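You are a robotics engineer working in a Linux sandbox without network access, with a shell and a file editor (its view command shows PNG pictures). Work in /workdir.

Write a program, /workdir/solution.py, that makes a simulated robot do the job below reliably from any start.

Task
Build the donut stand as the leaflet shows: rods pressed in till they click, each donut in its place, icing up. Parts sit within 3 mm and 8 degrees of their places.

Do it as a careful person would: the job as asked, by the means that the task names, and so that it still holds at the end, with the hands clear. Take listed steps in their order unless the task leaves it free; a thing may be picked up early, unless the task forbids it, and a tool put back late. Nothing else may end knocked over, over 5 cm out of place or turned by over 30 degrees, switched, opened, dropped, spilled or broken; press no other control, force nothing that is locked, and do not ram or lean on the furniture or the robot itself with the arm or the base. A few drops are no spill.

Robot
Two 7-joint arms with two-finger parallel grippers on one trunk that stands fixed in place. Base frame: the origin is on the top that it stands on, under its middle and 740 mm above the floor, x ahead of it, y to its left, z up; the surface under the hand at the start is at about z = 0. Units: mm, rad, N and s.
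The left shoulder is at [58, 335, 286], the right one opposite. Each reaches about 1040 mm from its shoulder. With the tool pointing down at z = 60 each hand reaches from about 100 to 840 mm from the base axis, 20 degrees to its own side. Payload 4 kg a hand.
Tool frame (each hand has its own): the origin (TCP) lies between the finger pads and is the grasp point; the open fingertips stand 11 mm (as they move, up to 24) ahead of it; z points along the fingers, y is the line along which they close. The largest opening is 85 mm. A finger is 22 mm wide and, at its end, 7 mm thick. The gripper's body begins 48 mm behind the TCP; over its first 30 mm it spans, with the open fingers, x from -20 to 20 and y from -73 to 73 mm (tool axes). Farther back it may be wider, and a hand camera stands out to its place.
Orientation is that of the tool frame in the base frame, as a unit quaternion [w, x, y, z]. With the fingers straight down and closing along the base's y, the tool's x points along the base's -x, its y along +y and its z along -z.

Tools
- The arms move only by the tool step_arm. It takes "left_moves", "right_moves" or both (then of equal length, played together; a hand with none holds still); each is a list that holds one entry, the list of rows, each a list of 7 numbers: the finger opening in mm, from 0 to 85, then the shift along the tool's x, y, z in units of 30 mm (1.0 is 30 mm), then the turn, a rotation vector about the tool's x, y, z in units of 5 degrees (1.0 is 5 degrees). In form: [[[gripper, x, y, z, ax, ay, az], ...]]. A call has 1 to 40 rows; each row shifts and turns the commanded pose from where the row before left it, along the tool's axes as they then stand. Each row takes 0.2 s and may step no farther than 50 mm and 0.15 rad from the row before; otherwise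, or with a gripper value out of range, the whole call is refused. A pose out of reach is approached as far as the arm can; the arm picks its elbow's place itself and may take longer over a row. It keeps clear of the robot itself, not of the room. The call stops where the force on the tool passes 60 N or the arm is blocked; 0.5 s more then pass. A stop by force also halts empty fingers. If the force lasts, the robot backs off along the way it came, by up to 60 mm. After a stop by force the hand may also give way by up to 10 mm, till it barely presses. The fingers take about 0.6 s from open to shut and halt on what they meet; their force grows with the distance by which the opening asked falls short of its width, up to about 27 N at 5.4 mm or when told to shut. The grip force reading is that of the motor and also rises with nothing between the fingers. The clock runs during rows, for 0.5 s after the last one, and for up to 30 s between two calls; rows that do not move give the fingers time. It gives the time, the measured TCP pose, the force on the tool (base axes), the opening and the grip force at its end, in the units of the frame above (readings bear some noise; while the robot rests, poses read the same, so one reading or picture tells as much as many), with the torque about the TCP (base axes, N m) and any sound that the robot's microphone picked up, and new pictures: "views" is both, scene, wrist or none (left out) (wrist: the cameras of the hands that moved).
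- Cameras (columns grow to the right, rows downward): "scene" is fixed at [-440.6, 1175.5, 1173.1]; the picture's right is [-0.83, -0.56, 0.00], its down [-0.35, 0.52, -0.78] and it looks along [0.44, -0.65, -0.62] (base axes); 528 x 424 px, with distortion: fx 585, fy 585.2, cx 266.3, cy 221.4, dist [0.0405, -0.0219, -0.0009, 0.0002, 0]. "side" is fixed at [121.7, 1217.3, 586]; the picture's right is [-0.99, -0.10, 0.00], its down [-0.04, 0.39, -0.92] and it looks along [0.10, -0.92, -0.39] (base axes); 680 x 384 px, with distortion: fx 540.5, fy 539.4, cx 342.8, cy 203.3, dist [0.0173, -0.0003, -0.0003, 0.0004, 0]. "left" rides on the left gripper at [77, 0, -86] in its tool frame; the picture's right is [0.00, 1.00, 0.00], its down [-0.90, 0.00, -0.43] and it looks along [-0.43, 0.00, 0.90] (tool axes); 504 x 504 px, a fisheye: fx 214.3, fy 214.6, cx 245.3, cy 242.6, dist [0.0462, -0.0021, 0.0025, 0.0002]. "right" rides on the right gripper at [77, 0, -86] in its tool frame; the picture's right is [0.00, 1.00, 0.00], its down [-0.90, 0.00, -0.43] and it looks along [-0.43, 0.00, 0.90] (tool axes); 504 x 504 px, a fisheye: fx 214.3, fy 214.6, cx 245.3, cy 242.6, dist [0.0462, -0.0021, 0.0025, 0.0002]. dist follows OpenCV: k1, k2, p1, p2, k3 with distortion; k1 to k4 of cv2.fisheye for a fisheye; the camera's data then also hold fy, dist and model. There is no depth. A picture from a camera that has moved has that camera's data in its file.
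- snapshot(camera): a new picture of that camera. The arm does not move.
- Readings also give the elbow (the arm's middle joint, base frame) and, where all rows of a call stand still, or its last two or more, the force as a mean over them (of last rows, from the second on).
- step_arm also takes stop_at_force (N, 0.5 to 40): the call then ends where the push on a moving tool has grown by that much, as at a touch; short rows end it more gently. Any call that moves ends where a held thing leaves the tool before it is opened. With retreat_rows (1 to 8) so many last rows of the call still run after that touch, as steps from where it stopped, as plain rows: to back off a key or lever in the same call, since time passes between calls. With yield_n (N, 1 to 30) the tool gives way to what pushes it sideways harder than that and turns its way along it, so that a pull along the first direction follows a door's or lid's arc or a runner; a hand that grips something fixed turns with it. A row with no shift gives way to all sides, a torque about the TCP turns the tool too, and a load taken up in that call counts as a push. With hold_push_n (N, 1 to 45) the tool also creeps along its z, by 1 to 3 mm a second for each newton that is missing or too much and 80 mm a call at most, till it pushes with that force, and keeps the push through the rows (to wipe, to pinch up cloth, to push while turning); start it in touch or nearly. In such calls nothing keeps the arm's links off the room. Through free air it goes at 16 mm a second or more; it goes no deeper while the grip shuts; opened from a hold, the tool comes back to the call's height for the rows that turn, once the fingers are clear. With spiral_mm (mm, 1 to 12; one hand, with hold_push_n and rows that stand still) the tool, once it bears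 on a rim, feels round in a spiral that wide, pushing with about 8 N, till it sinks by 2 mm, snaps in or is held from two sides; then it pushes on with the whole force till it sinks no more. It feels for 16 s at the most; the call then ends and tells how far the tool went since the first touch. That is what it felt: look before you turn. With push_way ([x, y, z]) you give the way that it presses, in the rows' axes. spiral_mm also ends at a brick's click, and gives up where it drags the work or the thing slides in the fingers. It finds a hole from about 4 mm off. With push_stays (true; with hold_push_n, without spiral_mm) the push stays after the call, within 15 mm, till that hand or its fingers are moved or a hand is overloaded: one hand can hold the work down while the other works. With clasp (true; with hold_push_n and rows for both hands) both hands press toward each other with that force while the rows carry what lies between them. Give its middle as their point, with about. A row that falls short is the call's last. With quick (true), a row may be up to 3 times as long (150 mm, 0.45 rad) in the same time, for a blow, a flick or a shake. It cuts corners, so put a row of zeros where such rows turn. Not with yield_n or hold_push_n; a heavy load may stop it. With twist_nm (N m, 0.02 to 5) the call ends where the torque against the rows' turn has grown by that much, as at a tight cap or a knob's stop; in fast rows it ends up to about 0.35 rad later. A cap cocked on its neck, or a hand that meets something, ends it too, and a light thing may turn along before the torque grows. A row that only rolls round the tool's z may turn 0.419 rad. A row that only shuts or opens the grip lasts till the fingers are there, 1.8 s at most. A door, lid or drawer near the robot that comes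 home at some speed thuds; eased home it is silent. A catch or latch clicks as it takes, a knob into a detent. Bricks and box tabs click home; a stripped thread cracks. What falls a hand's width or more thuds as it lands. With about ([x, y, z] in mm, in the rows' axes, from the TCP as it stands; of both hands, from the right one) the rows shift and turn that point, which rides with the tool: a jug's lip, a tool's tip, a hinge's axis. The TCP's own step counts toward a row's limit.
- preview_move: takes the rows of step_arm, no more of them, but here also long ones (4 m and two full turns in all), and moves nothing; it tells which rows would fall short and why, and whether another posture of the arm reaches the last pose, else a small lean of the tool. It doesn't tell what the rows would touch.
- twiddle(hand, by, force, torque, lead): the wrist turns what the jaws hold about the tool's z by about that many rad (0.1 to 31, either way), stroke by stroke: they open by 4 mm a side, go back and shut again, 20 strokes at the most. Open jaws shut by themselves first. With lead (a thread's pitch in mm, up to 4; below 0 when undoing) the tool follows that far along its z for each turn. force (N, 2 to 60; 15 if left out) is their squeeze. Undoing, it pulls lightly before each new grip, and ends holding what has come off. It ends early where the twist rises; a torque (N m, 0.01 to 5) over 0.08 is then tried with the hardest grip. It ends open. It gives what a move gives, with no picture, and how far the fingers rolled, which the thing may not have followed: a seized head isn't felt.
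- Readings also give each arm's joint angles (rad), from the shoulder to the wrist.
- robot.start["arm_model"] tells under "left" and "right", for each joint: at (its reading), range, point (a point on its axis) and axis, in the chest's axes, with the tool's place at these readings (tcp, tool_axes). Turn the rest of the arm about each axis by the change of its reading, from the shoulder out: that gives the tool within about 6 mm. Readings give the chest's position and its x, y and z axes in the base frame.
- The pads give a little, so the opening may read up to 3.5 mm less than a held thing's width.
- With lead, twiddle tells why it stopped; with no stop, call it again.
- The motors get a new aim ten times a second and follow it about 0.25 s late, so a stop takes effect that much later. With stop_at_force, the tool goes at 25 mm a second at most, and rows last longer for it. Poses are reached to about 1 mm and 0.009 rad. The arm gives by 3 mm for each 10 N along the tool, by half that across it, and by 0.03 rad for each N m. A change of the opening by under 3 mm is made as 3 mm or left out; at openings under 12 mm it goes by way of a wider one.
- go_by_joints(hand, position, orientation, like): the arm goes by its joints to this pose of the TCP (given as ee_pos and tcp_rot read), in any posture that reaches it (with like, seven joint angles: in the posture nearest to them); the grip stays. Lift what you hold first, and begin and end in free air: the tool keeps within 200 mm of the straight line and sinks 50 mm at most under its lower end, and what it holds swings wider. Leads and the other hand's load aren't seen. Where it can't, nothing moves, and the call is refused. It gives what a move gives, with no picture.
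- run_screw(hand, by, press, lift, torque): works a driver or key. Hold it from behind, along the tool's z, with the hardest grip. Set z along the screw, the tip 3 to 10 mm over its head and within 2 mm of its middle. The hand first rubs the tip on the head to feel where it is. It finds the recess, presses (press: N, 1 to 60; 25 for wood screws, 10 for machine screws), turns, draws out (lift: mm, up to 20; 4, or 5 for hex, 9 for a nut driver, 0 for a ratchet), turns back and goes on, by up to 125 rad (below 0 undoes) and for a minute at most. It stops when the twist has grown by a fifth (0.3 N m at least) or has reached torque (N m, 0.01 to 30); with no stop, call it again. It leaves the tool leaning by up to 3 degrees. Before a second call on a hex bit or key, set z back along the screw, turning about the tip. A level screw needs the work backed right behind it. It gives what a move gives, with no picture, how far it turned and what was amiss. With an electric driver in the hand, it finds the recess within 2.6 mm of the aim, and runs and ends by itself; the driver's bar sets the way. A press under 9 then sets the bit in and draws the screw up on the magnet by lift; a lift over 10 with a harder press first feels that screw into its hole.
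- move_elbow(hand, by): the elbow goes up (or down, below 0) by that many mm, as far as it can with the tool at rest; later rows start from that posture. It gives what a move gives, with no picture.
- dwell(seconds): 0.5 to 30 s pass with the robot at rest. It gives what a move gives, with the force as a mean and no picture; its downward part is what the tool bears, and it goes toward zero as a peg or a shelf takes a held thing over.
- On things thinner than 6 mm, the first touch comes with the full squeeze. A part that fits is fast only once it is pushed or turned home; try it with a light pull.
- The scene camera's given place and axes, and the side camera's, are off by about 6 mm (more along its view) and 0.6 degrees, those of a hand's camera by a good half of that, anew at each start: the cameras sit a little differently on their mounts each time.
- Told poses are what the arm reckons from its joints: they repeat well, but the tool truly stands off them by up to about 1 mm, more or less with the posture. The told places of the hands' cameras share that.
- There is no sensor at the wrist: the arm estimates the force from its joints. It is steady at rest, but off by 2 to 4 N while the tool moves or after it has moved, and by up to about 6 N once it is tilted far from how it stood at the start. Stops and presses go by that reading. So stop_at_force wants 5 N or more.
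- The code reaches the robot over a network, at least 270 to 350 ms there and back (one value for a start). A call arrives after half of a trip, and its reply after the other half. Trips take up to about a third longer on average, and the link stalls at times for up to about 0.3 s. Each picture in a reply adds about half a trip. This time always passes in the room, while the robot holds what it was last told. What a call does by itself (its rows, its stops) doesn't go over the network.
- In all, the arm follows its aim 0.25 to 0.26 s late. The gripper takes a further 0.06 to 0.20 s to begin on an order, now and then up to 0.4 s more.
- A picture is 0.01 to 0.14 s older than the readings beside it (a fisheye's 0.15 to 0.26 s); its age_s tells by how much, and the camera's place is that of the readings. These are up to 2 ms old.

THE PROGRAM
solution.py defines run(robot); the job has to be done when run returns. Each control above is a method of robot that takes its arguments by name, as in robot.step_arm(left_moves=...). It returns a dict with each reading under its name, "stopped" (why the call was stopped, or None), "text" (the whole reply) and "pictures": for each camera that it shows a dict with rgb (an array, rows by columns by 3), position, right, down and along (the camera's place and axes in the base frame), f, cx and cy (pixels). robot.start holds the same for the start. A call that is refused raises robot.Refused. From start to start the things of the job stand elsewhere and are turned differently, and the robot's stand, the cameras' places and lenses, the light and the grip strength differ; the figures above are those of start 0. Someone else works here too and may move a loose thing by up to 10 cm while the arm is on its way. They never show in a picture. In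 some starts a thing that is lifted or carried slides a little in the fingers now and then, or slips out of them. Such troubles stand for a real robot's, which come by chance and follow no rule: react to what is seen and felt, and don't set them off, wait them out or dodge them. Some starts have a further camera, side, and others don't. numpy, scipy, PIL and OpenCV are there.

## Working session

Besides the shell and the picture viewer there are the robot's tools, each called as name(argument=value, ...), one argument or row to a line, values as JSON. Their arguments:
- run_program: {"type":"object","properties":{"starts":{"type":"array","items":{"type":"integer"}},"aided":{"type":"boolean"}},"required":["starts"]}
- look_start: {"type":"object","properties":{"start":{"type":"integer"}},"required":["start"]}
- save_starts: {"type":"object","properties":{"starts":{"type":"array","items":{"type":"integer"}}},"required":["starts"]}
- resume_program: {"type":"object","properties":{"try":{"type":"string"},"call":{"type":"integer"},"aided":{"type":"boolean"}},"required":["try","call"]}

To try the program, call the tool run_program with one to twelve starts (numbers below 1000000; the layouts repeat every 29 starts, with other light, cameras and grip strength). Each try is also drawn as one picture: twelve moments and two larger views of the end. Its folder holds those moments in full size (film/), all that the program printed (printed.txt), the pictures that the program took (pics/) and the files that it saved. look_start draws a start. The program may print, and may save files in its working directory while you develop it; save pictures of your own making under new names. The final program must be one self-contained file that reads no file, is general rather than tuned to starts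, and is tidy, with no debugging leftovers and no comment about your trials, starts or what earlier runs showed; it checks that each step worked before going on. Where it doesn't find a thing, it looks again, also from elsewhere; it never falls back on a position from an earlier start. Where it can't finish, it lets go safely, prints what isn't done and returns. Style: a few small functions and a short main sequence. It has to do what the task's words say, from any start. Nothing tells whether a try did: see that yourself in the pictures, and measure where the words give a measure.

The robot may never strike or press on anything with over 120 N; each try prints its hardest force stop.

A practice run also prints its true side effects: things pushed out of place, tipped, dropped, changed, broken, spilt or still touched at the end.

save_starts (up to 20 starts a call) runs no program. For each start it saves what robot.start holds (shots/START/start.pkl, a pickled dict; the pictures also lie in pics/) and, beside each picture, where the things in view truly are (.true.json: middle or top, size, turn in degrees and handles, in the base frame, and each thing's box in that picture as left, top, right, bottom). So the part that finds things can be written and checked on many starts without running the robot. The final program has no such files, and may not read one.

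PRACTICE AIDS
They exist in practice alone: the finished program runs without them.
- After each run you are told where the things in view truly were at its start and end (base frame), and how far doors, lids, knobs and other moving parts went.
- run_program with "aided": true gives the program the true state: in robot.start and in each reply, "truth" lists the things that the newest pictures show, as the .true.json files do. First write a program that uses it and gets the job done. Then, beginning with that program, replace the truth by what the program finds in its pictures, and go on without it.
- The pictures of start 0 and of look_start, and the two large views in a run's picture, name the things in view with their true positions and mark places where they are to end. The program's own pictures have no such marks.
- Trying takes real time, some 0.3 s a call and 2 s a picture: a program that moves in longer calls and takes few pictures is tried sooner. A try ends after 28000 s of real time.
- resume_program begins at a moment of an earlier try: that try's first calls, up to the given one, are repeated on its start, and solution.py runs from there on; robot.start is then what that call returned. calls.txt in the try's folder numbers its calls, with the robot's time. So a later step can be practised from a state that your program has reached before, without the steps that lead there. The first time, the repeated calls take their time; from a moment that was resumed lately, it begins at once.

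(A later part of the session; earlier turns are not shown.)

```bash
cd /workdir && cat src/p1*.py src/p2*.py
```

```text
"""Builds the donut stand: rods, discs, donuts, finials and sign, in the leaflet's order."""
import collections
import functools
import itertools
from dataclasses import dataclass

import cv2
import numpy as np
from scipy.optimize import least_squares
from scipy.spatial.transform import Rotation as Rot

# ---------------------------------------------------------------- the kit (mm, degrees)

UP = np.array([0.0, 0.0, 1.0])
BASE_TOP, RACK_TOP, TRAY_TOP = 24.0, 20.0, 5.0
BUSHES = {'left': (-95, 16), 'middle': (0, 16), 'right': (95, 16)}
SLOT = (0, -51.1)
PEGS = [(x, y, RACK_TOP) for step, y in ((75, 0), (70, -70)) for x in (-step, 0, step)]
SEAT = 8.0
CAP_DEPTH, FIGURE_LEAN = 13.0, 9.5
HALF_THICKNESS = {'rod': 4.0, 'finial': 11.5, 'sign': 3.0}

# name: kind, width, height, place in the rack
KIT = {
    'short rod': ('rod', 8, 100, (-70, 64, 4)),
    'medium rod': ('rod', 8, 126, (0, 64, 4)),
    'long rod': ('rod', 8, 152, (70, 64, 4)),
    'horseshoe': ('finial', 23, 65, (-70, -70, RACK_TOP)),
    'trophy': ('finial', 23, 65, (0, -70, RACK_TOP)),
    'rose': ('finial', 23, 65, (70, -70, RACK_TOP)),
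    'sign': ('sign', 72, 37, (0, -120, 4)),
    'disc': ('disc', 56, 11, None),
    'chocolate': ('donut', 54, 26, None),
    'strawberry': ('donut', 54, 26, None),
    'vanilla': ('donut', 54, 26, None),
    'dough': ('donut', 54, 26, None),  # any donut that lies icing down
}
STEPS = [
    ('medium rod', 'left'), ('long rod', 'middle'), ('short rod', 'right'),
    ('disc', 'left'), ('disc', 'middle'), ('disc', 'right'),
    ('strawberry', 'left'), ('chocolate', 'middle'), ('vanilla', 'right'),
    ('vanilla', 'left'), ('strawberry', 'middle'), ('chocolate', 'right'),
    ('chocolate', 'left'), ('vanilla', 'middle'), ('strawberry', 'middle'),
    ('rose', 'right'), ('horseshoe', 'left'), ('trophy', 'middle'),
    ('sign', 'slot'),
]


class Trouble(Exception):
    """A step did not go as it should."""


class Slipped(Trouble):
    """The load has left the fingers."""


class Silent(Trouble):
    """A rod has not clicked; only one of its two like ends does."""


class Part:
    """A part of the kit; foot is the middle of its underside, axis the way from there to its top."""

    def __init__(self, name, foot, yaw=0.0, axis=UP, racked=False):
        self.name, self.foot, self.yaw, self.axis, self.racked = name, foot, yaw, axis, racked
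        self.kind, self.width, self.height, self.home = KIT[name]
        self.is_ring, self.lying = self.kind in ('disc', 'donut'), axis[2] < 0.75

    def along(self, share):
        return self.foot + share * self.height * self.axis

    def axes(self, heading):
        """Its own axes, turned about its z by the heading."""
        tilt = np.arccos(self.axis[2]) * spin(bearing_of(self.axis)).apply([0, 1, 0])
        return Rot.from_rotvec(tilt) * spin(self.yaw + heading)

    def blocks(self):
        """Upright rounded boxes round it: x, y, yaw, half length, half width, radius, top."""
        if self.axis[2] < 1:
            top = max(self.foot[2], self.along(1)[2]) + 4
            return [(*self.along(0.5)[:2], bearing_of(self.axis), apart(self.foot, self.along(0.5)), 0, self.width / 2, top)]
        x, y, z = self.foot
        if self.kind == 'sign':
            return [(x, y, self.yaw, 36, 3, 0, z + self.height)]
        if self.kind == 'finial':
            return [(x, y, 0, 0, 0, 11.5, z + 22), (x, y, self.yaw, 21, 7, 0, z + self.height)]
        if self.kind == 'donut':
            return [(x, y, 0, 0, 0, 27, z + 19), (x, y, 0, 0, 0, 21, z + self.height)]
        return [(x, y, 0, 0, 0, self.width / 2, z + self.height)]

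    def shells(self):
        """Point sets whose convex hulls hold it."""
        for x, y, yaw, length, width, radius, top in self.blocks():
            rim = circle(radius + 2, 12) + np.sign(circle(1, 12)) * [length, width, 0]
            yield at((x, y, yaw), [*(rim + self.foot[2] * UP), *(rim + top * UP)])


def spin(yaw):
    return Rot.from_euler('z', yaw, degrees=True)


def at(frame, points):
    """Points given in a frame (x, y, yaw) on the table, in the robot's base frame."""
    return spin(frame[2]).apply(np.array(points, float)) + [frame[0], frame[1], 0]


def within(frame, points):
    """The reverse of at."""
    return spin(-frame[2]).apply(points - np.array([frame[0], frame[1], 0]))


def circle(radius, count=24):
    return radius * spin((np.arange(count)[:, None] + 0.5) * 360 / count).apply([1, 0, 0])


def bearing_of(way):
    return np.degrees(np.arctan2(way[1], way[0]))


def unit(v):
    return v / np.linalg.norm(v, axis=-1, keepdims=True)


def apart(a, b):
    return float(np.hypot(a[0] - b[0], a[1] - b[1]))


# ---------------------------------------------------------------- arms

SIGN, OTHER = {'left': 1, 'right': -1}, {'left': 'right', 'right': 'left'}
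UPPER_ARM, FOREARM, WRIST_TO_TCP = 421.0, 314.0, 309.5
TOUCH, CREEP = 6.0, 1.2  # the force that counts as a touch, and the stride in which one is felt for


def attitude(yaw, pitch=0.0):
    """Fingers down, the camera facing along yaw; a pitch below 0 brings the camera on top."""
    return Rot.from_euler('ZY', [yaw, -pitch], degrees=True) * Rot.from_quat([0, 1, 0, 0])


def heading_of(turn):
    return bearing_of(turn.apply([0, 1, 0])) - 90


def posture(side, point, turn, swivel=0.0):
    """Joint angles for a tool pose, the elbow swivelled from on top, and their room to their ends."""
    def zyz(m):
        return np.arctan2(m[1, 2], m[0, 2]), np.arccos(np.clip(m[2, 2], -1, 1)), np.arctan2(m[2, 1], -m[2, 0])

    s = SIGN[side]
    wrist = point - WRIST_TO_TCP * turn.apply(UP) - [60, 330 * s, 286]
    span, bearing = np.linalg.norm(wrist), np.arctan2(wrist[1], wrist[0])
    elbow = np.arccos(np.clip((span ** 2 - UPPER_ARM ** 2 - FOREARM ** 2) / (2 * UPPER_ARM * FOREARM), -1, 1))
    lift = np.arccos(wrist[2] / span) - np.arcsin(min(1, FOREARM * np.sin(elbow) / span))
    upper = Rot.from_rotvec(swivel * wrist / span) * Rot.from_euler('ZY', [bearing, lift])
    a, b, c = zyz(upper.as_matrix()) if swivel else (bearing, lift, 0.0)
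    if abs(c) > np.pi / 2:
        a, b, c = a - np.pi * np.sign(a), -b, c - np.pi * np.sign(c)
    roll, flex, twist = zyz(((upper * Rot.from_euler('y', elbow)).inv() * turn * spin(180)).as_matrix())
    room = min((span - 247) / 80, (728 - span) / 60, 2.0 - flex, flex - 0.3, 2.5 - abs(roll),
               2.85 - abs(twist), 2.0 - abs(bearing), (np.hypot(*wrist[:2]) - 150) / 100)
    return [-s * a, b, s * c, elbow, s * roll, flex, s * twist], room


def fingertip(opening):
    """How far the fingertips stand ahead of the TCP."""
    return np.interp(opening, [0, 25, 55, 72, 85], [24, 23.5, 20, 15.5, 11])


def box(x0, x1, y0, y1, z0, z1):
    """Points on a box's surface."""
    ticks = [np.linspace(a, b, int((b - a) / 7) + 2) for a, b in ((x0, x1), (y0, y1), (z0, z1))]
    grid = np.stack(np.meshgrid(*ticks), -1).reshape(-1, 3)
    return grid[((grid == grid.min(0)) | (grid == grid.max(0))).any(1)]


def gripper(opening):
    """The gripper's pieces, as points in the tool frame."""
    half, tip = opening / 2, fingertip(opening)
    knee, root = np.array([0, half + 30, tip - 40]), np.array([0, 66, -68])
    outer = np.vstack([box(-14, 14, -14, 0, -3, 0) + p for p in np.linspace(knee, root, 8)])
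    inner = np.vstack([box(-19, 19, 0, 10, -3, 0) + p for p in np.linspace([0, half + 3, tip - 38], [0, 12, -70], 8)])
    finger = [box(-11, 11, half, half + 9, tip - 37, tip), outer, inner]
    return finger + [p * [1, -1, 1] for p in finger] + [box(-20, 20, -36, 36, -78, -48),
                                                        box(-32, 32, -42, 42, -100, -78)]


@functools.cache
def hull(opening):
    """Points all over the hand, its camera and the wrist, in the tool frame."""
    wrist = [circle(38 if z > -150 else 48, 30) + z * UP for z in range(-100, -330, -10)]
    return np.vstack([*gripper(opening), *wrist, box(-56, -30, -22, 22, -120, -80), box(66, 97, -14, 14, -112, -80),
                      box(38, 70, -10, 10, -122, -102), box(35, 85, -45, 45, -165, -135)])


def clearance(points, blocks):
    """The least distance of the points from the blocks."""
    blocks = np.array(blocks, float)
    blocks = blocks[np.hypot(*(blocks[:, :2] - points[0, :2]).T) - blocks[:, 3:6].sum(1) < 330]
    x, y, yaw, length, width, radius, top = blocks.T[..., None]
    dx, dy, c, s = points[:, 0] - x, points[:, 1] - y, np.cos(np.radians(yaw)), np.sin(np.radians(yaw))
    beside = np.hypot(np.maximum(abs(dx * c + dy * s) - length, 0), np.maximum(abs(dy * c - dx * s) - width, 0))
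    return np.maximum(beside - radius, points[:, 2] - top).min(initial=100)


def best_posture(side, points, turn):
    """The posture at the first point that keeps most room at all of them, and that room."""
    best = None, -np.inf
    for swivel in (0.0, 0.45, -0.45):
        found = [posture(side, point, turn, swivel) for point in points]
        room = min(0.45, *(r for _, r in found)) - 0.1 * abs(swivel)
        if room > best[1]:
            best = found[0][0], room
        if room > 0.35:
            break
    return best


def aloft(side, point, turn, height):
    """The point raised to travel height, and drawn toward the shoulder if it is far out."""
    high = np.array([point[0], point[1], max(height, point[2])])
    wrist = high - WRIST_TO_TCP * turn.apply(UP) - [60, 330 * SIGN[side], 286]
    excess = np.hypot(*wrist[:2]) - np.sqrt(650 ** 2 - wrist[2] ** 2)
    return high - max(0, excess) * unit(wrist * [1, 1, 0])


class Arm:
    """One arm: its last readings, the pose that it was last told, and its camera's mounting error."""

    def __init__(self, robot, side):
        self.robot, self.side, self.clicks, self.load = robot, side, 0, None
        self.read(robot.start)
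        self.aim, self.facing, self.opening = self.point, self.turn, 85.0
        self.mounting = np.zeros(6)

    def read(self, reply):
        w, x, y, z = reply[f'{self.side}_tcp_rot']
        self.point, self.turn = np.array(reply[f'{self.side}_ee_pos'], float), Rot.from_quat([x, y, z, w])
        self.width, self.squeeze = reply[f'{self.side}_gripper_width'], reply[f'{self.side}_finger_force']
        self.force = np.array(reply[f'{self.side}_wrist_force'], float)
        self.clicks += any(line.startswith('heard') and 'snap' in line for line in reply['text'].splitlines())

    def rest(self):
        """Waits a moment; gives the grip force."""
        self.read(self.robot.dwell(seconds=0.8))
        return self.squeeze

    def holds(self):
        """Whether the fingers bear on something; a doubtful reading is taken again at rest."""
        return (self.squeeze > 0.4 or any(self.rest() > 0.4 for _ in range(3))) and self.width > 3

    def settle(self, reply, point, turn):
        """Notes where a call toward a pose has left the hand, and that its load is still there; gives any stop."""
        self.read(reply)
        way, stop = point - self.aim, reply['stopped'] or 'out of reach' * ('out of reach' in reply['text'])
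        if "row's line" in stop:
            point = self.aim + way * np.clip((self.point - self.aim) @ way / (way @ way), 0, 1)
        elif stop:
            point, turn = self.point, self.turn
        self.aim, self.facing = point, turn
        if self.load and not self.load.is_there():
            self.load = None
            raise Slipped('it slipped out of the fingers')
        return stop

    def moves(self, rows):
        return {f'{self.side}_moves': [[[float(v) for v in (self.opening, *row)] for row in rows]]}

    def step(self, rows, point, turn, **feel):
        try:
            return self.settle(self.robot.step_arm(**self.moves(rows), **feel), point, turn)
        except self.robot.Refused as refusal:
            raise Trouble(f'a move was refused ({refusal})') from refusal

    def move(self, point, stride=40, **feel):
        """Goes straight to the point; tells whether it got there, rather than to a touch that was asked for."""
        for _ in range(4):
            way = self.facing.inv().apply(point - self.aim)
            count = int(np.clip(np.ceil(np.linalg.norm(way) / stride), 1, 40))
            stop = self.step([[*way / count / 30, 0, 0, 0]] * count, point, self.facing, **feel)
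            if 'left the tool' not in stop:
                break
        if stop and "row's line" not in stop:
            raise Trouble(f'the {self.side} hand did not get to {point.round()} ({stop})')
        return not stop

    def face(self, turn):
        """Turns the tool a little, on the spot."""
        way = (self.facing.inv() * turn).as_rotvec(degrees=True)
        count = int(np.linalg.norm(way) / 8) + 1
        self.step([[0, 0, 0, *way / count / 5]] * count, self.aim, turn)

    def sink(self, by):
        """Goes straight down, creeping at the end; tells whether it got there, rather than to a touch."""
        end = self.aim - by * UP
        return ((by < 20 or self.move(end + 8 * UP, 10, stop_at_force=TOUCH))
                and self.move(end, CREEP, stop_at_force=TOUCH))

    def grip(self, *openings):
        """Moves the fingers through the openings in turn."""
        self.opening, self.load = openings[-1], None
        rows = [[float(opening)] + [0.0] * 6 for opening in (*openings, self.opening, self.opening)]
        self.settle(self.robot.step_arm(**{f'{self.side}_moves': [rows]}), self.aim, self.facing)

    def swing(self, point, turn, onward=(), choosy=True):
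        """Goes through free air by the joints, into a posture that also suits the onward points."""
        x, y, z, w = turn.as_quat().tolist()
        wish = {'like': [float(q) for q in best_posture(self.side, [point, *onward], turn)[0]]} if choosy else {}
        try:
            reply = self.robot.go_by_joints(hand=self.side, position=point.tolist(), orientation=[w, x, y, z], **wish)
        except self.robot.Refused:
            return False
        return not self.settle(reply, point, turn)

    def rows_through(self, poses):
        """The rows that lead through the poses, or none if the arm would fall short of one."""
        rows = [[*r.inv().apply(q - p) / 30, *(r.inv() * t).as_rotvec(True) / 5]
                for (p, r), (q, t) in itertools.pairwise([(self.aim, self.facing), *poses])]
        fine = len(rows) <= 40 and 'every row is in reach' in self.robot.preview_move(**self.moves(rows))['text']
        return rows if fine else []

    def reaches(self, points):
        way = [point for start, end in itertools.pairwise([self.aim, *points])
               for point in np.linspace(start, end, int(np.linalg.norm(end - start) / 30) + 2)[1:]]
        return not way or bool(self.rows_through([(point, self.facing) for point in way]))

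    def path(self, point, turn, yaw):
        """Poses a row apart on the straight way to a pose, the hand turning about the vertical by yaw."""
        lean = ((spin(yaw) * self.facing).inv() * turn).as_rotvec(degrees=True)
        count = int(max(np.linalg.norm(point - self.aim) / 45, (abs(yaw) + np.linalg.norm(lean)) / 8.4)) + 1
        return [(self.aim + s * (point - self.aim), spin(s * yaw) * self.facing * Rot.from_rotvec(s * lean, True))
                for s in np.linspace(0, 1, count + 1)[1:]]

    def glide(self, point, turn, onward=()):
        """Goes straight through free air, turning the way round that winds the wrist least if the arm can."""
        short = (heading_of(turn) - heading_of(self.facing) + 180) % 360 - 180
        paths = [self.path(point, turn, yaw) for yaw in (short, short - np.copysign(360, short))]
        for poses in sorted(paths, key=lambda poses: max(abs(posture(self.side, *pose)[0][6]) for pose in poses)):
            if rows := self.rows_through(poses + [(p, turn) for p in onward]):
                return not self.step(rows[:len(poses)], point, turn)
        return False

    def jump(self, point, turn, onward=()):
        """Gets to a pose from which the onward points are in reach, if need be by a detour; tells whether it did."""
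        front = np.array([420.0, 280.0 * SIGN[self.side], 380.0]), attitude(180)
        ways = self.swing, self.glide, self.swing, self.glide, functools.partial(self.swing, choosy=False)
        for attempt, go in enumerate(ways):
            if attempt > 1 and not self.swing(*front):
                self.glide(*front)
            if go(point, turn, onward) and self.reaches(onward):
                return True
        return False

    def rise(self):
        """Goes up to where the hand is above everything."""
        if self.aim[2] < 220:
            self.move(np.array([*self.aim[:2], 220]))
        self.move(aloft(self.side, self.aim, self.facing, 290))

    def park(self):
        spot = np.array([150.0, 820.0 * SIGN[self.side], 350.0])
        if np.linalg.norm(self.point - spot) > 20:
            self.jump(spot, attitude(-110 * SIGN[self.side]))

    def look(self):
        return Picture(self.robot.snapshot(camera=self.side)['pictures'][self.side], self)
```

```bash
cd /workdir && cat src/p3*.py src/p4*.py src/p5_*.py
```

```text
# ---------------------------------------------------------------- pictures


class Picture:
    """A hand camera's picture, with what the hand and other things hide in it."""

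    def __init__(self, shot, arm):
        self.shot, self.mounting = shot, arm.mounting
        rgb = cv2.GaussianBlur(shot['rgb'].astype(np.float32), (0, 0), 0.6)
        grey = (rgb.min(2) > 0.72 * rgb.max(2)) & (rgb.min(2) > 80) & (rgb.max(2) < 245)
        tint = np.median(rgb[grey] / rgb[grey].mean(1, keepdims=True), 0)
        self.rgb = np.maximum(rgb / tint.astype(np.float32), rgb * (rgb > 245))
        self.open = np.zeros(rgb.shape[:2], np.uint8)
        cv2.circle(self.open, (round(shot['cx']), round(shot['cy'])), 240, 1, -1)
        for piece in gripper(arm.width):
            self.hide(arm.point + arm.turn.apply(piece))
        self.bench_grey = np.median(self.plan(arm.point * [1, 1, 0], 200, 8)[1][..., 0])

    def pose(self, mounting=None):
        """The camera's place and axes, corrected by its mounting error (mm, degrees)."""
        error = self.mounting if mounting is None else mounting
        axes = np.array([self.shot['right'], self.shot['down'], self.shot['along']], float)
        return self.shot['position'] + error[:3] @ axes, Rot.from_rotvec(-error[3:], degrees=True).as_matrix() @ axes

    def project(self, points, mounting=None):
        place, axes = self.pose(mounting)
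        local = (points - place) @ axes.T
        off = np.hypot(local[..., 0], local[..., 1]) + 1e-9
        angle = np.arctan2(off, local[..., 2])
        bent = angle * np.polyval([*self.shot['dist'][::-1], 1], np.minimum(angle, 1.6) ** 2) / off
        return local[..., :2] * bent[..., None] * [self.shot['f'], self.shot['fy']] + [self.shot['cx'], self.shot['cy']]

    def hide(self, points):
        cv2.fillConvexPoly(self.open, cv2.convexHull(self.project(points).round().astype(np.int32)), 0)

    def behind(self, parts):
        """Marks what the parts hide."""
        for part in parts:
            for shell in part.shells():
                self.hide(shell)
        return self

    def read(self, pixels):
        """Colours at the pixels, and whether each is in plain view."""
        grid = pixels.reshape(-1, pixels.shape[-2], 2).astype(np.float32)
        values = cv2.remap(self.rgb, grid, None, cv2.INTER_LINEAR)
        seen = cv2.remap(self.open, grid, None, cv2.INTER_NEAREST) > 0
        return values.reshape(*pixels.shape[:-1], -1), seen.reshape(pixels.shape[:-1])

    def plan(self, middle, reach, cell):
        """The level plane round the middle as seen from above: its points, colours and what is seen."""
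        ticks = np.arange(-reach, reach + cell / 2, cell)
        points = middle + np.stack([*np.meshgrid(ticks, ticks), np.zeros((len(ticks),) * 2)], -1)
        return points, *self.read(self.project(points))


# ---------------------------------------------------------------- finding things by colour

# log red/green, log blue/green, least and most brightness
COLOURS = {
    'strawberry': (0.5, 0.13, 90, 300), 'vanilla': (0.06, -0.12, 110, 300), 'chocolate': (0.41, -0.21, 40, 190),
    'dough': (0.36, -0.53, 90, 300), 'disc': (0.23, -0.38, 105, 300), 'rack': (0.2, -0.14, 35, 135),
    'rose': (0.88, 0.08, 40, 300), 'horseshoe': (-0.48, -0.34, 35, 300), 'trophy': (-0.25, 0.49, 40, 300),
}


def field(x0, x1, y0, y1, pitch=6):
    xs, ys = (np.linspace(a, b, int((b - a) / pitch) + 1) for a, b in ((x0, x1), (y0, y1)))
    return np.array([(x, y, 0) for x in xs for y in ys])


def border(x0, x1, y0, y1, pitch=6):
    points = field(x0, x1, y0, y1, pitch)
    return points[np.isin(points[:, 0], (x0, x1)) | np.isin(points[:, 1], (y0, y1))]


def likeness(rgb, name, light=1.0):
    """How much each pixel looks like the named thing in such light, 0 to 1; glare may have paled its colour."""
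    *hue, least, most = COLOURS[name]
    logs, bright, hue = np.log(rgb + 3), rgb.max(-1), np.array(hue)
    colour = logs[..., ::2] - logs[..., 1:2]
    depth = np.clip(colour @ hue / (hue @ hue), np.interp(bright, [225, 265], [1, 0.65]), 1.3)
    off = np.linalg.norm(colour - depth[..., None] * hue, axis=-1) / (0.055 + 0.13 * np.linalg.norm(hue))
    return np.clip(1.6 - off, 0, 1) * np.clip(np.minimum(bright / light - least, most - bright) / 20, 0, 1)


def search(picture, layers, marks, middle, reach, yaws=(0,), cell=3.0):
    """Scores a pattern of marks (points, layer, weight) at all places; gives places, scores and yaws."""
    half = int(max(np.linalg.norm(points, axis=1).max() for points, _, _ in marks) / cell) + 2
    places, rgb, seen = picture.plan(middle, (round(reach / cell) + half) * cell, cell)
    maps = np.dstack(layers(rgb, seen)).astype(np.float32)
    scores = []
    for yaw in yaws:
        kernel = np.zeros((2 * half + 1, 2 * half + 1, maps.shape[2]), np.float32)
        for points, layer, weight in marks:
            x, y, _ = (spin(yaw).apply(points) / cell + half).round().astype(int).T
            np.add.at(kernel, (y, x, layer), weight / len(points))
        scores.append(cv2.matchTemplate(maps, kernel, cv2.TM_CCORR))
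    places = places[half:-half, half:-half]
    on_bench = (places[..., 0] > 40) & (places[..., 0] < 500)
    return places, np.max(scores, 0) * on_bench, np.array(yaws)[np.argmax(scores, 0)]


def best_frame(places, scores, yaws):
    best = np.unravel_index(scores.argmax(), scores.shape)
    return scores[best], np.array([*places[best][:2], yaws[best]], float)


def spot_base(picture, middle, reach, yaws=range(0, 360, 3)):
    """A white slab with three dark bushes and a dark slot; gives a score and its frame."""
    bushes = np.vstack([circle(3, 6) + [*bush, 0] for bush in BUSHES.values()])
    marks = [(field(-135, 135, -35, 55, 15), 0, 0.5), (border(-138, 138, -62, 61), 0, 1.0),
             (border(-153, 153, -76, 76), 0, -0.6), (field(-34, 34, -54, -48, 3), 0, -0.5), (bushes, 0, -0.4)]
    return best_frame(*search(picture, lambda rgb, seen: [np.where(seen, np.minimum(rgb[..., 2] / 210, 1), 0.6)],
                              marks, np.array([*middle[:2], BASE_TOP]), reach, yaws))


def spot_rack(picture, middle, reach, yaws=range(0, 360, 4)):
    """A dark wooden board, at first with three oak discs across it; gives a score and its frame."""
    discs = np.vstack([circle(16, 10) + [x, 0, 0] for x in (-75, 0, 75)])
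    marks = [(field(-95, 95, -130, 78, 15), 0, 0.5), (border(-98, 98, -134, 81), 0, 0.5),
             (border(-112, 112, -148, 95), 0, -0.5), (discs, 1, 0.5)]
    return best_frame(*search(picture, lambda rgb, seen: [likeness(rgb, 'rack') * seen, likeness(rgb, 'disc') * seen],
                              marks, np.array([*middle[:2], RACK_TOP + 3]), reach, yaws))


def spot_rings(picture, name, middle, reach):
    """The discs, or donuts of one icing, whose tops lie at the middle's height; gives scores and places."""
    def scored(light):
        return search(picture, lambda rgb, seen: [np.where(seen, likeness(cv2.medianBlur(rgb, 5), name, light), 0.2)],
                      marks, middle, reach, cell=1.5)

    body = np.vstack([circle(radius, 36) for radius in (11, 15, 19, 22, 24)])
    marks = [(body, 0, 1.0), (np.vstack([circle(30, 36), circle(34, 36)]), 0, -1.0), (circle(1.5, 4), 0, -0.25)]
    (places, *_), maps, _ = zip(*(scored(light) for light in (1, 0.6, 0.35)))
    scores = cv2.GaussianBlur(np.max(maps, 0), (0, 0), 1)
    peaks = (scores == cv2.dilate(scores, np.ones((35, 35)))) & (scores > 0.3)
    return sorted(zip(scores[peaks], places[peaks]), key=lambda found: -found[0])


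def brass(rgb):
    return np.clip(2 * np.log((rgb[..., 0] + rgb[..., 1] + 10) / (2 * rgb[..., 2] + 10)) - 0.8, 0, 1)


def spot_rod_end(picture, end, is_top):
    """An end of an upright rod, which may glare; gives a score and its place."""
    def layers(rgb, seen):
        return [np.where(seen, np.maximum(brass(rgb), np.clip((rgb[..., 1] - 215) / 30, 0, 0.8)), 0.2)]

    tip, out = circle(1, 16)[circle(1, 16)[:, 0] > 0], (end - picture.pose()[0]) * (1 if is_top else -1)
    sides = np.vstack([field(-16, 0, y, y, 1) for y in (-5.5, 5.5)])
    marks = [(field(-16, 0, -2.5, 2.5, 1), 0, 0.65), (sides, 0, -0.65), (2.5 * tip, 0, 0.35), (5.5 * tip, 0, -0.35)]
    score, frame = best_frame(*search(picture, layers, marks, end, 22, bearing_of(out) + np.arange(-30, 31, 10), 0.7))
    return score, np.array([*frame[:2], end[2]]) + unit(out * [1, 1, 0]) * is_top


# ---------------------------------------------------------------- measuring things by their edges


def round_edge(centre, radius, count=24):
    """An edge as rows of a point, its outward way and its way along."""
    out = circle(1, count)
    return np.stack([centre + radius * out, out, np.cross(UP, out)], 1)


def straight_edge(start, end, out, pitch=4):
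    start, end = np.array(start, float), np.array(end, float)
    points = np.linspace(start, end, int(np.linalg.norm(end - start) / pitch) + 3)[1:-1]
    return np.stack(np.broadcast_arrays(points, np.array(out, float), unit(end - start)), 1)


def square_edge(x0, x1, y0, y1, z, pitch=4):
    return np.vstack([straight_edge((x0, y, z), (x1, y, z), (0, s, 0), pitch) for y, s in ((y0, -1), (y1, 1))] +
                     [straight_edge((x, y0, z), (x, y1, z), (s, 0, 0), pitch) for x, s in ((x0, -1), (x1, 1))])


def placed(edge, pose):
    """The edge moved to a pose: x, y, yaw and a rise."""
    moved = edge @ spin(pose[2]).as_matrix().T
    moved[:, 0] += [pose[0], pose[1], pose[3]]
    return moved


def faces_camera(edge, pose, picture):
    """For each point of a slab's top edge, whether the side face under it is turned to the camera."""
    moved = placed(edge, pose)
    return ((picture.pose()[0] - moved[:, 0]) * moved[:, 1]).sum(1) > 0


def outline(part, picture):
    """The edge of a round part as the camera sees it, in the part's own frame."""
    edge = round_edge([0, 0, 0], 1, 48)
    out = edge[:, 1]
    sight = part.foot + part.width / 2 * out + min(part.height, 22) / 2 * UP - picture.pose()[0]
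    normal = unit(out - UP * (out * sight).sum(1, keepdims=True) / sight[:, 2:])
    if part.kind == 'donut':
        bulge = np.array([10.5, 10.5, 13])
        edge[:, 0] = 16 * out + 13 * UP + unit(normal * bulge) * bulge
    elif part.kind == 'rod':
        edge[:, 0] = 3.3 * out
    else:
        edge[:, 0] = part.width / 2 * out + UP * min(part.height, 22) * (normal[:, 2:] > 0)
    edge[:, 1] = normal
    return edge[normal[:, 2] < 0] if part.kind == 'rod' else edge


def trace(picture, edge, reach, rise):
    """Finds the edge in the picture, up to reach pixels across it: pixels, normals, and which are sound.

    Across it, outward, the colours weighted by rise grow; with no rise any change of colour counts."""
    pixels = picture.project(edge[:, 0])
    normals = unit(picture.project(edge[:, 0] + 0.1 * edge[:, 2]) - pixels)[:, ::-1] * [1, -1]
    normals *= np.sign(((picture.project(edge[:, 0] + 0.1 * edge[:, 1]) - pixels) * normals).sum(1))[:, None]
    steps = np.arange(-reach - 1, reach + 1.1, 0.5)
    rgb, seen = picture.read(pixels[:, None] + steps[:, None] * normals[:, None])
    change = rgb[:, 4:] - rgb[:, :-4]
    change = np.linalg.norm(change, axis=2) / 1.7 if rise is None else change @ rise
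    best = change[:, 1:-1].argmax(1) + 1
    before, peak, after = (change[np.arange(len(best)), best + k] for k in (-1, 0, 1))
    offset = steps[best + 2] + 0.25 * (before - after) / np.minimum(before - 2 * peak + after, -1e-6)
    sound = (peak > 14) & (peak >= before) & (peak >= after)
    return pixels + offset[:, None] * normals, normals, sound & seen.all(1), seen.all(1)


def misfit(picture, edge, traced, mounting=None):
    pixels, normals, sound, _ = traced
    return ((picture.project(edge[sound, 0], mounting) - pixels[sound]) * normals[sound]).sum(1)


def fit(picture, edges, guess, leeway, reaches=(5, 3, 2)):
    """Fits a thing's edges (edge, rise, weight) from a guessed pose that may be off by about leeway.

    Gives the pose and the share of the edge in view that was found."""
    guess, leeway = np.array(guess, float), np.array(leeway, float)
    pose, edges = guess, [edge for edge in edges if len(edge[0])]
    for reach in reaches:
        traces = [trace(picture, placed(edge, pose), reach, rise) for edge, rise, _ in edges]

        def errors(shift):
            return [misfit(picture, placed(edge, guess + shift * leeway), traced) * weight
                    for (edge, _, weight), traced in zip(edges, traces)]

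        shift = least_squares(lambda s: np.concatenate([*errors(s), 0.5 * s]), (pose - guess) / leeway,
                              loss='soft_l1' if reach > 2 else 'cauchy', f_scale=0.5, x_scale=1 / leeway).x
        pose = guess + shift * leeway
    found = sum((abs(error) < 0.9 * weight).sum() for error, (_, _, weight) in zip(errors(shift), edges))
    return pose, found / max(sum(traced[3].sum() for traced in traces), 0.2 * sum(len(e[0]) for e in edges))


BRASS_EDGE = np.vstack([square_edge(-38.7, 38.7, SLOT[1] - 6.7, SLOT[1] + 6.7, BASE_TOP, 3)] +
                       [round_edge([*bush, BASE_TOP], 8.3) for bush in BUSHES.values()])
BASE_EDGE = square_edge(-144.2, 144.2, -66.85, 66.85, BASE_TOP, 6)
RACK_EDGE = square_edge(-104.3, 104.3, -138.7, 89.2, RACK_TOP)
RED, GREEN, BLUE = np.eye(3)


def fit_base(picture, guess):
    far_edge = BASE_EDGE[~faces_camera(BASE_EDGE, guess, picture)]
    edges = [(BRASS_EDGE, BLUE, 1), (far_edge, -(RED + GREEN + BLUE) / 3, 0.7)]
    return fit(picture, edges, guess, [2, 2, 0.5, 1], (4, 2))


def fit_rack(picture, guess):
    edge = RACK_EDGE.copy()
    edge[faces_camera(edge, guess, picture), 0, 2] = 0
    return fit(picture, [(edge, BLUE, 1)], guess, [4, 4, 2, 0.5], (7, 4, 2))


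def locate(picture, frame, fit_slab, spot_slab):
    """A slab's frame and the share of its edge that was found; if much is missed, it is sought round about."""
    pose, share = fit_slab(picture, [*frame, 0])
    if share < 0.85:
        rough = spot_slab(picture, frame, 110, frame[2] + np.arange(-30, 31, 3))[1]
        shifts = itertools.product((0, -9, 9), (0, -9, 9), (0, -4, 4))
        best, most = max((fit_slab(picture, [*(start + shift), 0]) for shift in shifts for start in (frame, rough)),
                         key=lambda found: found[1])
        if most > max(0.6, share + 0.1):
            pose, share = fit_slab(picture, [*best[:3], 0])
    return pose[:3], share


def calibrate(pictures, frames):
    """The camera's mounting error and the base's frame, from views of the base's brass from several sides."""
    traces = [trace(p, placed(BRASS_EDGE, pose), 2, BLUE) for p, pose in zip(pictures, frames)]

    def errors(x):
        mounting, frame, slips = x[:6], x[6:9], x[9:].reshape(-1, 4)
        views = [misfit(picture, placed(BRASS_EDGE, np.append(frame, 0) + slip * [1, 1, 0.15, 1]), traced, mounting)
                 for picture, traced, slip in zip(pictures, traces, slips)]
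        return np.concatenate([*views, 1.0 * x[9:], 0.15 * mounting[:3], 1.0 * mounting[3:]])

    start = np.concatenate([np.zeros(6), frames[0][:3], np.zeros(4 * len(pictures))])
    start = least_squares(errors, start).x
    x = least_squares(errors, start, loss='soft_l1', f_scale=0.5).x
    return x[:6], x[6:9]
```

```bash
cd /workdir && cat src/p5b*.py src/p6*.py src/p7*.py
```

```text
# ---------------------------------------------------------------- finding a fallen part in any pose

# a ring inside each figure's edge: half width, half height, rise over the cap's middle, and an inner ring's scale
FIGURES = {'rose': (16, 16, 34, 0.55), 'trophy': (17, 10, 42, 0.5), 'horseshoe': (17, 18, 31, 0.82)}


def looks(picture, name, rgb):
    """How much colours look like the part's body, like its print, and like its white card."""
    logs, bright = np.log(rgb + 3), rgb[..., 0] / picture.bench_grey
    red, yellow = logs[..., 0] - logs[..., 1], logs[..., 1] - logs[..., 2]
    card = np.clip(2.5 - 14 * np.ptp(logs, axis=-1), 0, 1) * np.clip(4 * (bright - 1), 0, 1)
    if KIT[name][0] == 'rod':
        return [np.clip((yellow - 0.12) / 0.6, 0, 1)]
    if name == 'sign':
        slate = np.clip(6 * (0.8 - bright), 0, 1) * np.clip(2.5 - 16 * abs(red + 0.03), 0, 1)
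        return slate, np.clip(8 * yellow, 0, 1) * (abs(red) < 0.1), card
    cap = likeness(rgb, name)
    return cap, cap if name == 'rose' else np.clip(5 * yellow - 0.4, 0, 1) * (red > 0), card


def spot_strays(pictures, earlier, name, near):
    """Places that look like the part and did not in the earlier pictures, the likeliest first."""
    def scored(picture):
        return search(picture, lambda rgb, seen: [np.where(seen, looks(picture, name, rgb)[0], 0.2)],
                      [(body, 0, 1), (around, 0, -0.8)], near * [1, 1, 0] + 14 * UP, 330, yaws)

    half = KIT[name][2] / 2 - 2
    body, around, yaws = {'finial': (circle(5), circle(24), [0]),
                          'sign': (field(-30, 30, -6, 6, 3), border(-46, 46, -34, 34), range(0, 180, 10)),
                          'rod': (field(-half, half, 0, 0), field(-half, half, -10, 10, 20), range(0, 180, 2))}[KIT[name][0]]
    places = scored(pictures[0])[0]
    now, before = (np.max([scored(picture)[1] for picture in group], 0) for group in (pictures, earlier))
    news = cv2.GaussianBlur(now - 0.8 * cv2.dilate(before, np.ones((13, 13))).clip(0.2) + 0.16, (0, 0), 1)
    scores = news - np.linalg.norm(places[..., :2] - near[:2], axis=-1) / 700
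    peaks = (scores == cv2.dilate(scores, np.ones((31, 31)))) & (news > 0.3)
    return places[peaks][np.argsort(-scores[peaks])]


def showing(picture, name, places, turns, points):
    """The looks of points on the part, for each of its poses."""
    rgb, seen = picture.read(picture.project(places[:, None] + points @ turns.inv().as_matrix()))
    return np.where(seen, looks(picture, name, rgb), 0.3)


def upright(points):
    return points[:, [0, 2, 1]]


def finial_scores(picture, name, places, turns):
    """How well the cap and the figure show, each by its area in view, for each pose of the cap's middle."""
    see, ring = functools.partial(showing, picture, name, places, turns), circle(1, 16)
    (width, height, rise, hole), lean = FIGURES[name], Rot.from_euler('x', -FIGURE_LEAN, degrees=True)
    middle, front = lean.apply([0, -4.9, rise]), lean.apply([0, -1, 0])
    sight = turns.inv().apply(unit(picture.pose()[0] - places))[:, None]
    across = unit(np.cross(sight, UP))
    out = ring[:, :1] * across + ring[:, 1:2] * np.cross(sight, across)
    rim = 11.5 * unit(out * [1, 1, 0]) + 11 * np.sign(out * UP)
    points = np.hstack([0.4 * rim, 0.8 * rim, rim + 2.5 * out])
    crossing = points - middle - sight * ((points - middle) @ front / (sight @ front))[..., None]
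    bare = np.hypot(crossing[..., 0] / (width + 5), crossing[..., 2] / (height + 5)) > 1
    cap = ((see(points)[0] * np.repeat([0.7, 0.7, -0.7], 16) - np.repeat([0.2, 0.2, 0], 16)) * bare).sum(1) / 16
    inner, beside = (see(middle + lean.apply(upright(points))).mean(-1) for points in (
        np.vstack([ring, hole * ring]) * [width, height, 0], ring[ring[:, 1] > -0.6] * [width + 10, height + 10, 0]))
    (_, ink, card), facing = inner - beside, sight[:, 0] @ front
    stance = np.interp(turns.apply(UP)[:, 2], [-0.7, -0.4, 0.8, 0.95], [-1, 0, 0, 0.1])  # it can't stand on its figure
    return cap + abs(facing) * (1.6 * ink * (facing > 0) + 0.8 * card - 0.2) + stance


def rod_scores(picture, name, places, turns):
    """How well a brass bar of the rod's length shows, for each pose of its middle."""
    def see(alongs, asides):
        points = np.array(list(itertools.product(alongs, asides)))
        return showing(picture, name, places, turns, points[:, :1] * UP + points[:, 1:] * across)[0].mean(-1)

    across = unit(np.cross(turns.inv().apply(picture.pose()[0] - places), UP))[:, None]
    stations = np.linspace(-1, 1, 15) * (KIT[name][2] / 2 - 2)
    ends = see(stations[[0, -1]], (-2, 2)) - see(stations[[0, -1]] + [-6, 6], (-2, 2))
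    return see(stations, (-2.5, 0, 2.5)) - see(stations, (-6, 6)) + 0.15 * ends - 0.35


def sign_scores(picture, name, places, turns):
    """How well the plate and the letters in its upper half show, for each pose of its middle."""
    blank, edge, beside, letters = (showing(picture, name, places, turns, upright(points)).mean(-1) for points in (
        field(-30, 30, -12, -1, 5), border(-34, 34, -16, 16, 5), border(-41, 41, -23, 23, 8), field(-26, 26, 4, 11, 3)))
    return 0.4 * blank[0] + 0.6 * edge[0] - 0.6 * beside[0] + 0.5 * letters[1] - 0.5


def climb(pictures, name, near, reach, climbers=80, tries=25):
    """The pose that shows best in the pictures, by climbing from many; gives its score, place and turn."""
    def score():
        return np.mean([scores_in(picture, name, places, turns) for picture in pictures], 0)

    scores_in = {'rod': rod_scores, 'finial': finial_scores, 'sign': sign_scores}[KIT[name][0]]
    dice = np.random.default_rng(0)
    places, turns = near + dice.normal(0, reach, (20000, 3)), Rot.random(20000, dice)
    best = np.argsort(-score())[:climbers]
    for spread in (5, 4, 3, 2, 1.5, 1, 0.5):
        steps = dice.normal(0, spread, (climbers * tries, 6)) * (np.arange(climbers * tries) % tries > 0)[:, None]
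        places = places[best.repeat(tries)] + steps[:, :3] * min(1, reach / 5)
        turns = turns[best.repeat(tries)] * Rot.from_rotvec(steps[:, 3:] / 18)
        scores = score()
        best = scores.reshape(climbers, tries).argmax(1) + tries * np.arange(climbers)
    return scores.max(), places[scores.argmax()], turns[scores.argmax()]


# ---------------------------------------------------------------- choosing how to take and set a part

ROBOT_BLOCKS = [(0, 0, 0, 0, 0, 58, 80), (-20, 0, 0, 95, 34, 0, 110), (-100, 0, 0, 100, 0, 25, 2000),
                (60, 330, 0, 0, 0, 56, 400), (60, -330, 0, 0, 0, 56, 400)]
ALL_ROUND = tuple(range(0, 360, 20))
FINIAL_PITCHES = (0, -12, 12, -24, 24, -34)


@dataclass
class Grasp:
    """A way to hold a part. The offset leads from its foot to the TCP, with x along the camera's heading."""
    pitch: float
    offset: np.ndarray
    width: float
    slack: float
    headings: tuple = ALL_ROUND
    cost: float = 0.0

    @property
    def opening(self):
        return min(85, self.width + self.slack)

    def headings_at(self, part):
        return self.headings if not part.lying else (0, 180) if part.kind == 'rod' else (0,)

    def pose(self, part, heading):
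        """The TCP and the tool's turn at the part; for a lying rod, heading 180 makes the other end its foot."""
        if part.lying and heading:
            part, heading = Part(part.name, part.along(1), part.yaw + 180, -part.axis), 0
        return part.foot + part.axes(heading).apply(self.offset), part.axes(heading) * attitude(0, self.pitch)


@dataclass
class Approach:
    """A vertical way down to a part or its place: from top by clear to low."""
    cost: float
    heading: float
    turn: Rot
    top: np.ndarray
    clear: np.ndarray
    low: np.ndarray

    def reached_by(self, arm):
        """Brings the hand to clear, if it can go on from there."""
        return arm.jump(self.top, self.turn, [self.clear, self.low]) and arm.move(self.clear)

    def leave(self, arm):
        """Takes the hand straight up, and on to the top."""
        arm.move(np.array([*arm.aim[:2], self.clear[2]]))
        arm.move(self.top)


def tip_offset(pitch, width, above, along=0.0):
    """The offset that brings the pads' lowest corners so far above the part's foot."""
    lean = np.radians(abs(pitch))
    return np.array([along - pitch / 7, 0, above + fingertip(width) * np.cos(lean) + 11 * np.sin(lean)])


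def lying_grasp(part, pitch, spot, cost):
    """A hold at a spot along the part, the pads' corners just off the ground; at pitch 90 the hand points down."""
    corner = attitude(0, pitch).apply([-11 * np.sign(90 - pitch), 0, fingertip(part.width)])
    return Grasp(pitch, [HALF_THICKNESS[part.kind] - 1.5, 0, spot] - corner, part.width, 14, cost=cost)


def end_grasp(rod, depth):
    """A hold in line with a rod, with so much of it between the fingers."""
    return Grasp(0, (rod.height - depth + fingertip(rod.width)) * UP, rod.width, 30)


def grasps(part):
    if part.lying and part.kind == 'rod':
        return [lying_grasp(part, p, spot, (90 - p) / 30 + abs(spot - part.height / 2) / 40)
                for p in (90, 75, 60, 45) for spot in range(50, part.height - 20, 13)]
    if part.lying:
        return [lying_grasp(part, p, 11 + 7 * np.sign(90 - p) if part.kind == 'finial' else 18.5, abs(p - 45) / 40)
                for p in (45, 55, 35, 70, 90, 110, 125)]
    if part.kind == 'rod':
        return [Grasp(p, part.height * UP - attitude(0, p).apply([-0.6 * p, 0, -43]), 8, 30, cost=abs(p) / 20)
                for p in (0, -10, 10, -20, 20)]
    if part.kind == 'finial':
        return [Grasp(p, tip_offset(p, 23, 4), 23, 14, (askew, 180 + askew), abs(p) / 50 + abs(askew) / 60)
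                for p in FINIAL_PITCHES for askew in (0, -12, 12, -22, 22)]
    if part.kind == 'sign':
        faces = [Grasp(p, tip_offset(p, 6, 25, -np.sign(p) * end), 6, 10, (0, 180))
                 for p, end in ((14, 29), (20, 29), (20, 22), (26, 22), (32, 15), (35, 18)) for p in (p, -p)]
        return faces + [Grasp(p, tip_offset(p, 72, 26), 72, 13, (90, 270)) for p in (12, 20, 30, 36, -30, -38)]
    costs = {-48: 0, -42: 0.2} if part.name == 'dough' else {-36: 0, -28: 0.1, 0: 0.2, -15: 0.3}
    return [Grasp(p, tip_offset(p, part.width, 2 if part.kind == 'disc' else 3), part.width, 13, cost=cost)
            for p, cost in costs.items()]


def gap_at(point, turn, opening, blocks, free_to=0.0):
    """How far the hand stays from the blocks and from the leaflet that leans at the back, behind free_to."""
    points = point + turn.apply(hull(opening))
    if points[hull(opening)[:, 2] < -40, 2].min() < TRAY_TOP + 3:
        return 0
    leaflet = 0.85 * (max(435, free_to) + 0.6 * points[:, 2] - points[:, 0])
    return min(clearance(points, blocks), leaflet[points[:, 2] < 275].min(initial=100))


def approach(side, part, grasp, heading, blocks):
    """The approach to the part from a heading, or None where the arm or the hand has no room."""
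    low, turn = grasp.pose(part, heading)
    tops = [(apart(block, low), block[6]) for block in blocks if block[6] < 300] + [(0, part.along(1)[2])]
    clear = low + UP * max(60, max(top for distance, top in tops if distance < 130) + 15 - part.foot[2])
    top = aloft(side, clear, turn, max(160, *(top for _, top in tops)) + 60 + grasp.offset[2])
    room = best_posture(side, [top, clear, low], turn)[1]
    other_arm = (85, -480 * SIGN[side], 0, 10, 150, 75, 2000)
    free_to = max(part.foot[0], part.along(1)[0]) + min(part.width / 2, 27)
    feeling = low + 3 * part.lying * UP
    gap = gap_at(feeling, turn, grasp.opening, [*blocks, other_arm], free_to) if room > -0.04 else 0
    return Approach(6 / (gap + 1) + 0.15 / (room + 0.1), heading, turn, top, clear, low) if gap > 1.5 else None


def let_go_early(goal, grasp, rod):
    """How far above its place a ring must be let go, so that the rod does not reach the hand."""
    points = grasp.offset + attitude(0, grasp.pitch).apply(hull(grasp.width))
    roof = points[np.hypot(points[:, 0], points[:, 1]) < 8, 2].min(initial=500)
    return max(0.0, rod.foot[2] + rod.height + 6 - roof - goal.foot[2])


def setting(bench, side, part, goal, grasp):
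    """The approaches to a part's goal; with one that was taken lying, the hand may come low over the slabs."""
    blocks = bench.blocks(part if part.home else None) + (bench.slabs() if part.lying else [])
    early = let_go_early(goal, grasp, pile[0]) if goal.is_ring and (pile := bench.pile(goal.foot)) else 0
    raised = Part(goal.name, goal.foot + early * UP, goal.yaw, goal.axis)
    ways = [way for heading in grasp.headings_at(goal) if (way := approach(side, raised, grasp, heading, blocks))]
    for way in ways:
        way.cost += early / 25
    return ways


def turning_cost(part, taken, set_down):
    """Finials must keep their front; the sign reads the same from both sides."""
    return 0 if taken == set_down or part.lying else {'finial': np.inf, 'sign': 3}.get(part.kind, 0)


# ---------------------------------------------------------------- the bench


class Bench:
    """What is known of the bench: the base, the rack, the loose parts and those that are built in."""

    def __init__(self, robot):
        self.arms = {side: Arm(robot, side) for side in SIGN}
        self.base = self.rack = self.busy = self.mishap = None
        self.loose, self.built, self.fences, self.tray, self.first_pictures = [], [], [], [], []
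        self.setbacks = collections.Counter()

    @property
    def load(self):
        return self.arms[self.busy].load

    def use(self, side):
        """Gives the arm, with the other out of its way."""
        if self.busy != side:
            self.arms[OTHER[side]].park()
        self.busy = side
        return self.arms[side]

    def parts_but(self, name):
        """The parts that might be taken for this one; a rod may lie on top of others."""
        return [part for part in self.loose + self.built
                if part.name != name and (KIT[name][0] != 'rod' or part.kind == 'rod')]

    def update(self, part):
        """Notes where a loose part, of which there is only one, is now."""
        self.loose = [other for other in self.loose if other.name != part.name] + [part]

    def slabs(self):
        return [(*self.base, 144, 67, 0, BASE_TOP), (*at(self.rack, [0, -25, 0])[:2], self.rack[2], 104, 114, 0, RACK_TOP)]

    def blocks(self, without=None):
        """What the hand has to keep clear of as it goes for a part, leaving out that part and what it rests on."""
        parts = [part for part in self.loose + self.built if part is not without]
        ground = min(self.floor(without.along(share)) for share in (0.1, 0.5)) if without else np.inf
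        slabs = [slab for slab in self.slabs() if slab[6] > ground]
        pegs = [(x, y, 0, 0, 0, 3, z + 10) for x, y, z in at(self.rack, PEGS)] if without and without.lying else []
        return ROBOT_BLOCKS + self.fences + slabs + pegs + [block for part in parts for block in part.blocks()]

    def look(self, arm, without=None):
        """A picture in which what the parts hide is marked."""
        return arm.look().behind(part for part in self.loose + self.built if part is not without)

    def floor(self, place):
        """The height of what a part would lie on."""
        for frame, edge in ((self.rack, RACK_EDGE), (self.base, BASE_EDGE)):
            local, corners = within(frame, place), edge[:, 0]
            if (local > corners.min(0))[:2].all() and (local < corners.max(0))[:2].all():
                return corners[0, 2]
        return TRAY_TOP if not self.tray or min(apart(place, spot) for spot in self.tray) < 62 else 0.0

    def in_rack(self, name):
        return Part(name, at(self.rack, KIT[name][3]), self.rack[2], racked=True)

    def pile(self, place):
        """What is built in at a place, from the rod on."""
        return [part for part in self.built if apart(part.foot, place) < 10]

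    def goal(self, name, place):
        """The part as it is to sit."""
        kind = KIT[name][0]
        foot = at(self.base, [*BUSHES.get(place, SLOT), SEAT if kind in ('rod', 'sign') else BASE_TOP])
        pile = self.pile(foot)
        if kind == 'finial':
            foot[2] = pile[0].foot[2] + pile[0].height - CAP_DEPTH
        elif kind in ('disc', 'donut'):
            foot[2] += sum(part.height for part in pile[1:])
        return Part(name, foot, self.base[2])

    def measure(self, which, picture, least=0.0):
        """Measures the base or the rack anew, with what stands on it; tells whether it was found.

        A shift of less than the least is put down to the picture."""
        old, in_rack = getattr(self, which), [part for part in self.loose if part.racked]
        riders, *ways = (self.built, fit_base, spot_base) if which == 'base' else (in_rack, fit_rack, spot_rack)
        frame, share = locate(picture, old, *ways)
        note(which, frame - old, share)
        if share > 0.45 and apart(frame, old) >= least:
            for part in riders:
                part.foot, part.yaw = at(frame, within(old, part.foot)), part.yaw + frame[2] - old[2]
            setattr(self, which, frame)
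        return share > 0.45


def calibration_views(bench, side):
    """Poses above the base from well spread headings, as pairs of a high and a low point."""
    middle, chosen = at(bench.base, [0, 0, BASE_TOP]), []
    for pitch, count in ((0, 3), (-30, 2)):
        views = []
        for yaw in range(0, 360, 15):
            turn = attitude(yaw, pitch)
            low = aloft(side, middle - turn.apply([50, 0, 110]), turn, 0)
            high = aloft(side, low, turn, 250)
            if (turn.inv().apply(middle - low)[0] > 20 and best_posture(side, [high, low], turn)[1] > 0.1
                    and min(gap_at(p, turn, 85, bench.blocks()) for p in (low, (low + high) / 2)) > 20):
                views.append((yaw, turn, high, low))
        chosen += max(itertools.combinations(views, min(count, len(views))), key=lambda group: min(
            (abs((a[0] - b[0] + 180) % 360 - 180) for a, b in itertools.combinations(group, 2)), default=0))
    return chosen


def calibrate_arm(bench, side):
    arm, pictures, poses = bench.use(side), [], []
    for _, turn, high, low in calibration_views(bench, side):
        if not (arm.swing(high, turn, [low]) and arm.reaches([low])):
            continue
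        for point in ([high, low] if not pictures else [low]):
            arm.move(point)
            picture = arm.look()
            frame = spot_base(picture, bench.base, 120)[1]
            pose, share = fit(picture, [(BRASS_EDGE, BLUE, 1)], [*frame, 0], [4, 4, 2, 4])
            if share > 0.6:
                pictures.append(picture)
                poses.append(pose)
        arm.move(high)
    if len(pictures) > 1:
        arm.mounting[:], bench.base = calibrate(pictures, poses)
    note('calibrated', side, len(pictures), arm.mounting, bench.base)


def look_over(bench, first=0):
    """Pictures of the whole bench from high above: each time round there are more, from other places."""
    pictures = []
    for x, shift in np.roll([(330, 0), (260, 150), (400, -150)], -first, 0):
        for side, y in (('right', -620), ('right', -200), ('left', 220)):
            arm = bench.use(side)
            if arm.jump(np.array([x, y + shift, 330.0]), attitude(180)):
                pictures.append(arm.look().behind(bench.built))
        yield pictures


def clearest(spot, pictures):
    return max((spot(p, [270, p.pose()[0][1]], 260) for p in pictures), key=lambda found: found[0])


def find_rings(bench, pictures, name):
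    """The discs or donuts of a kind that are not yet built in, each as seen from nearest above."""
    floor, rise = (RACK_TOP, 11) if name == 'disc' else (TRAY_TOP, 21)
    found = []
    for picture in pictures:
        camera = picture.pose()[0]
        for score, place in spot_rings(picture, name, np.array([270, camera[1], floor + rise]), 300):
            ground = bench.floor(place)
            place = camera + (place - camera) * (ground + rise - camera[2]) / (place[2] - camera[2])
            found += [(score - apart(place, camera) / 1500, place - rise * UP)] if score > 0.47 else []
    parts = []
    for _, foot in sorted(found, key=lambda f: -f[0]):
        if all(apart(foot, part.foot) > 40 for part in parts):
            parts.append(Part(name, foot))
    return parts[:3 - sum(part.name == name for part in bench.built)]


def take_stock(bench, pictures):
    """Finds the loose parts anew; tells whether all are there."""
    done = [part.name for part in bench.built]
    bench.loose = [bench.in_rack(name) for name, (*_, home) in KIT.items() if home and name not in done]
    for name in ('disc' if done.count('disc') < 3 else 'dough', 'chocolate', 'strawberry', 'vanilla'):
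        bench.loose += find_rings(bench, pictures, name)
    note('stock', bench.rack, len(bench.loose) + len(bench.built))
    return len(bench.loose) + len(bench.built) == len(STEPS)


def survey(bench):
    """Finds everything from high above and calibrates both cameras on the base."""
    for arm in bench.arms.values():
        arm.rise()
    for pictures in look_over(bench):
        (base_score, bench.base), (rack_score, bench.rack) = (clearest(s, pictures) for s in (spot_base, spot_rack))
        note('survey', base_score, rack_score)
        if take_stock(bench, pictures) and base_score > 0.5 and rack_score > 0.75:
            break
    if base_score < 0.4 or rack_score < 0.6:
        raise Trouble('the base or the rack is not to be seen')
    left = max(part.foot[1] for part in bench.loose)
    right = at(bench.rack, RACK_EDGE[:, 0])[:, 1].min()
    bench.fences = [(300, left + 295, 0, 500, 200, 0, 100), (300, right - 230, 0, 500, 200, 0, 70)]
    for side in SIGN:
        calibrate_arm(bench, side)
    bench.rack = clearest(spot_rack, pictures)[1]
    take_stock(bench, pictures)
    bench.tray = [part.foot for part in bench.loose if part.kind == 'donut']
    bench.first_pictures = [picture.behind(part for part in bench.loose if part.racked) for picture in pictures]
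```

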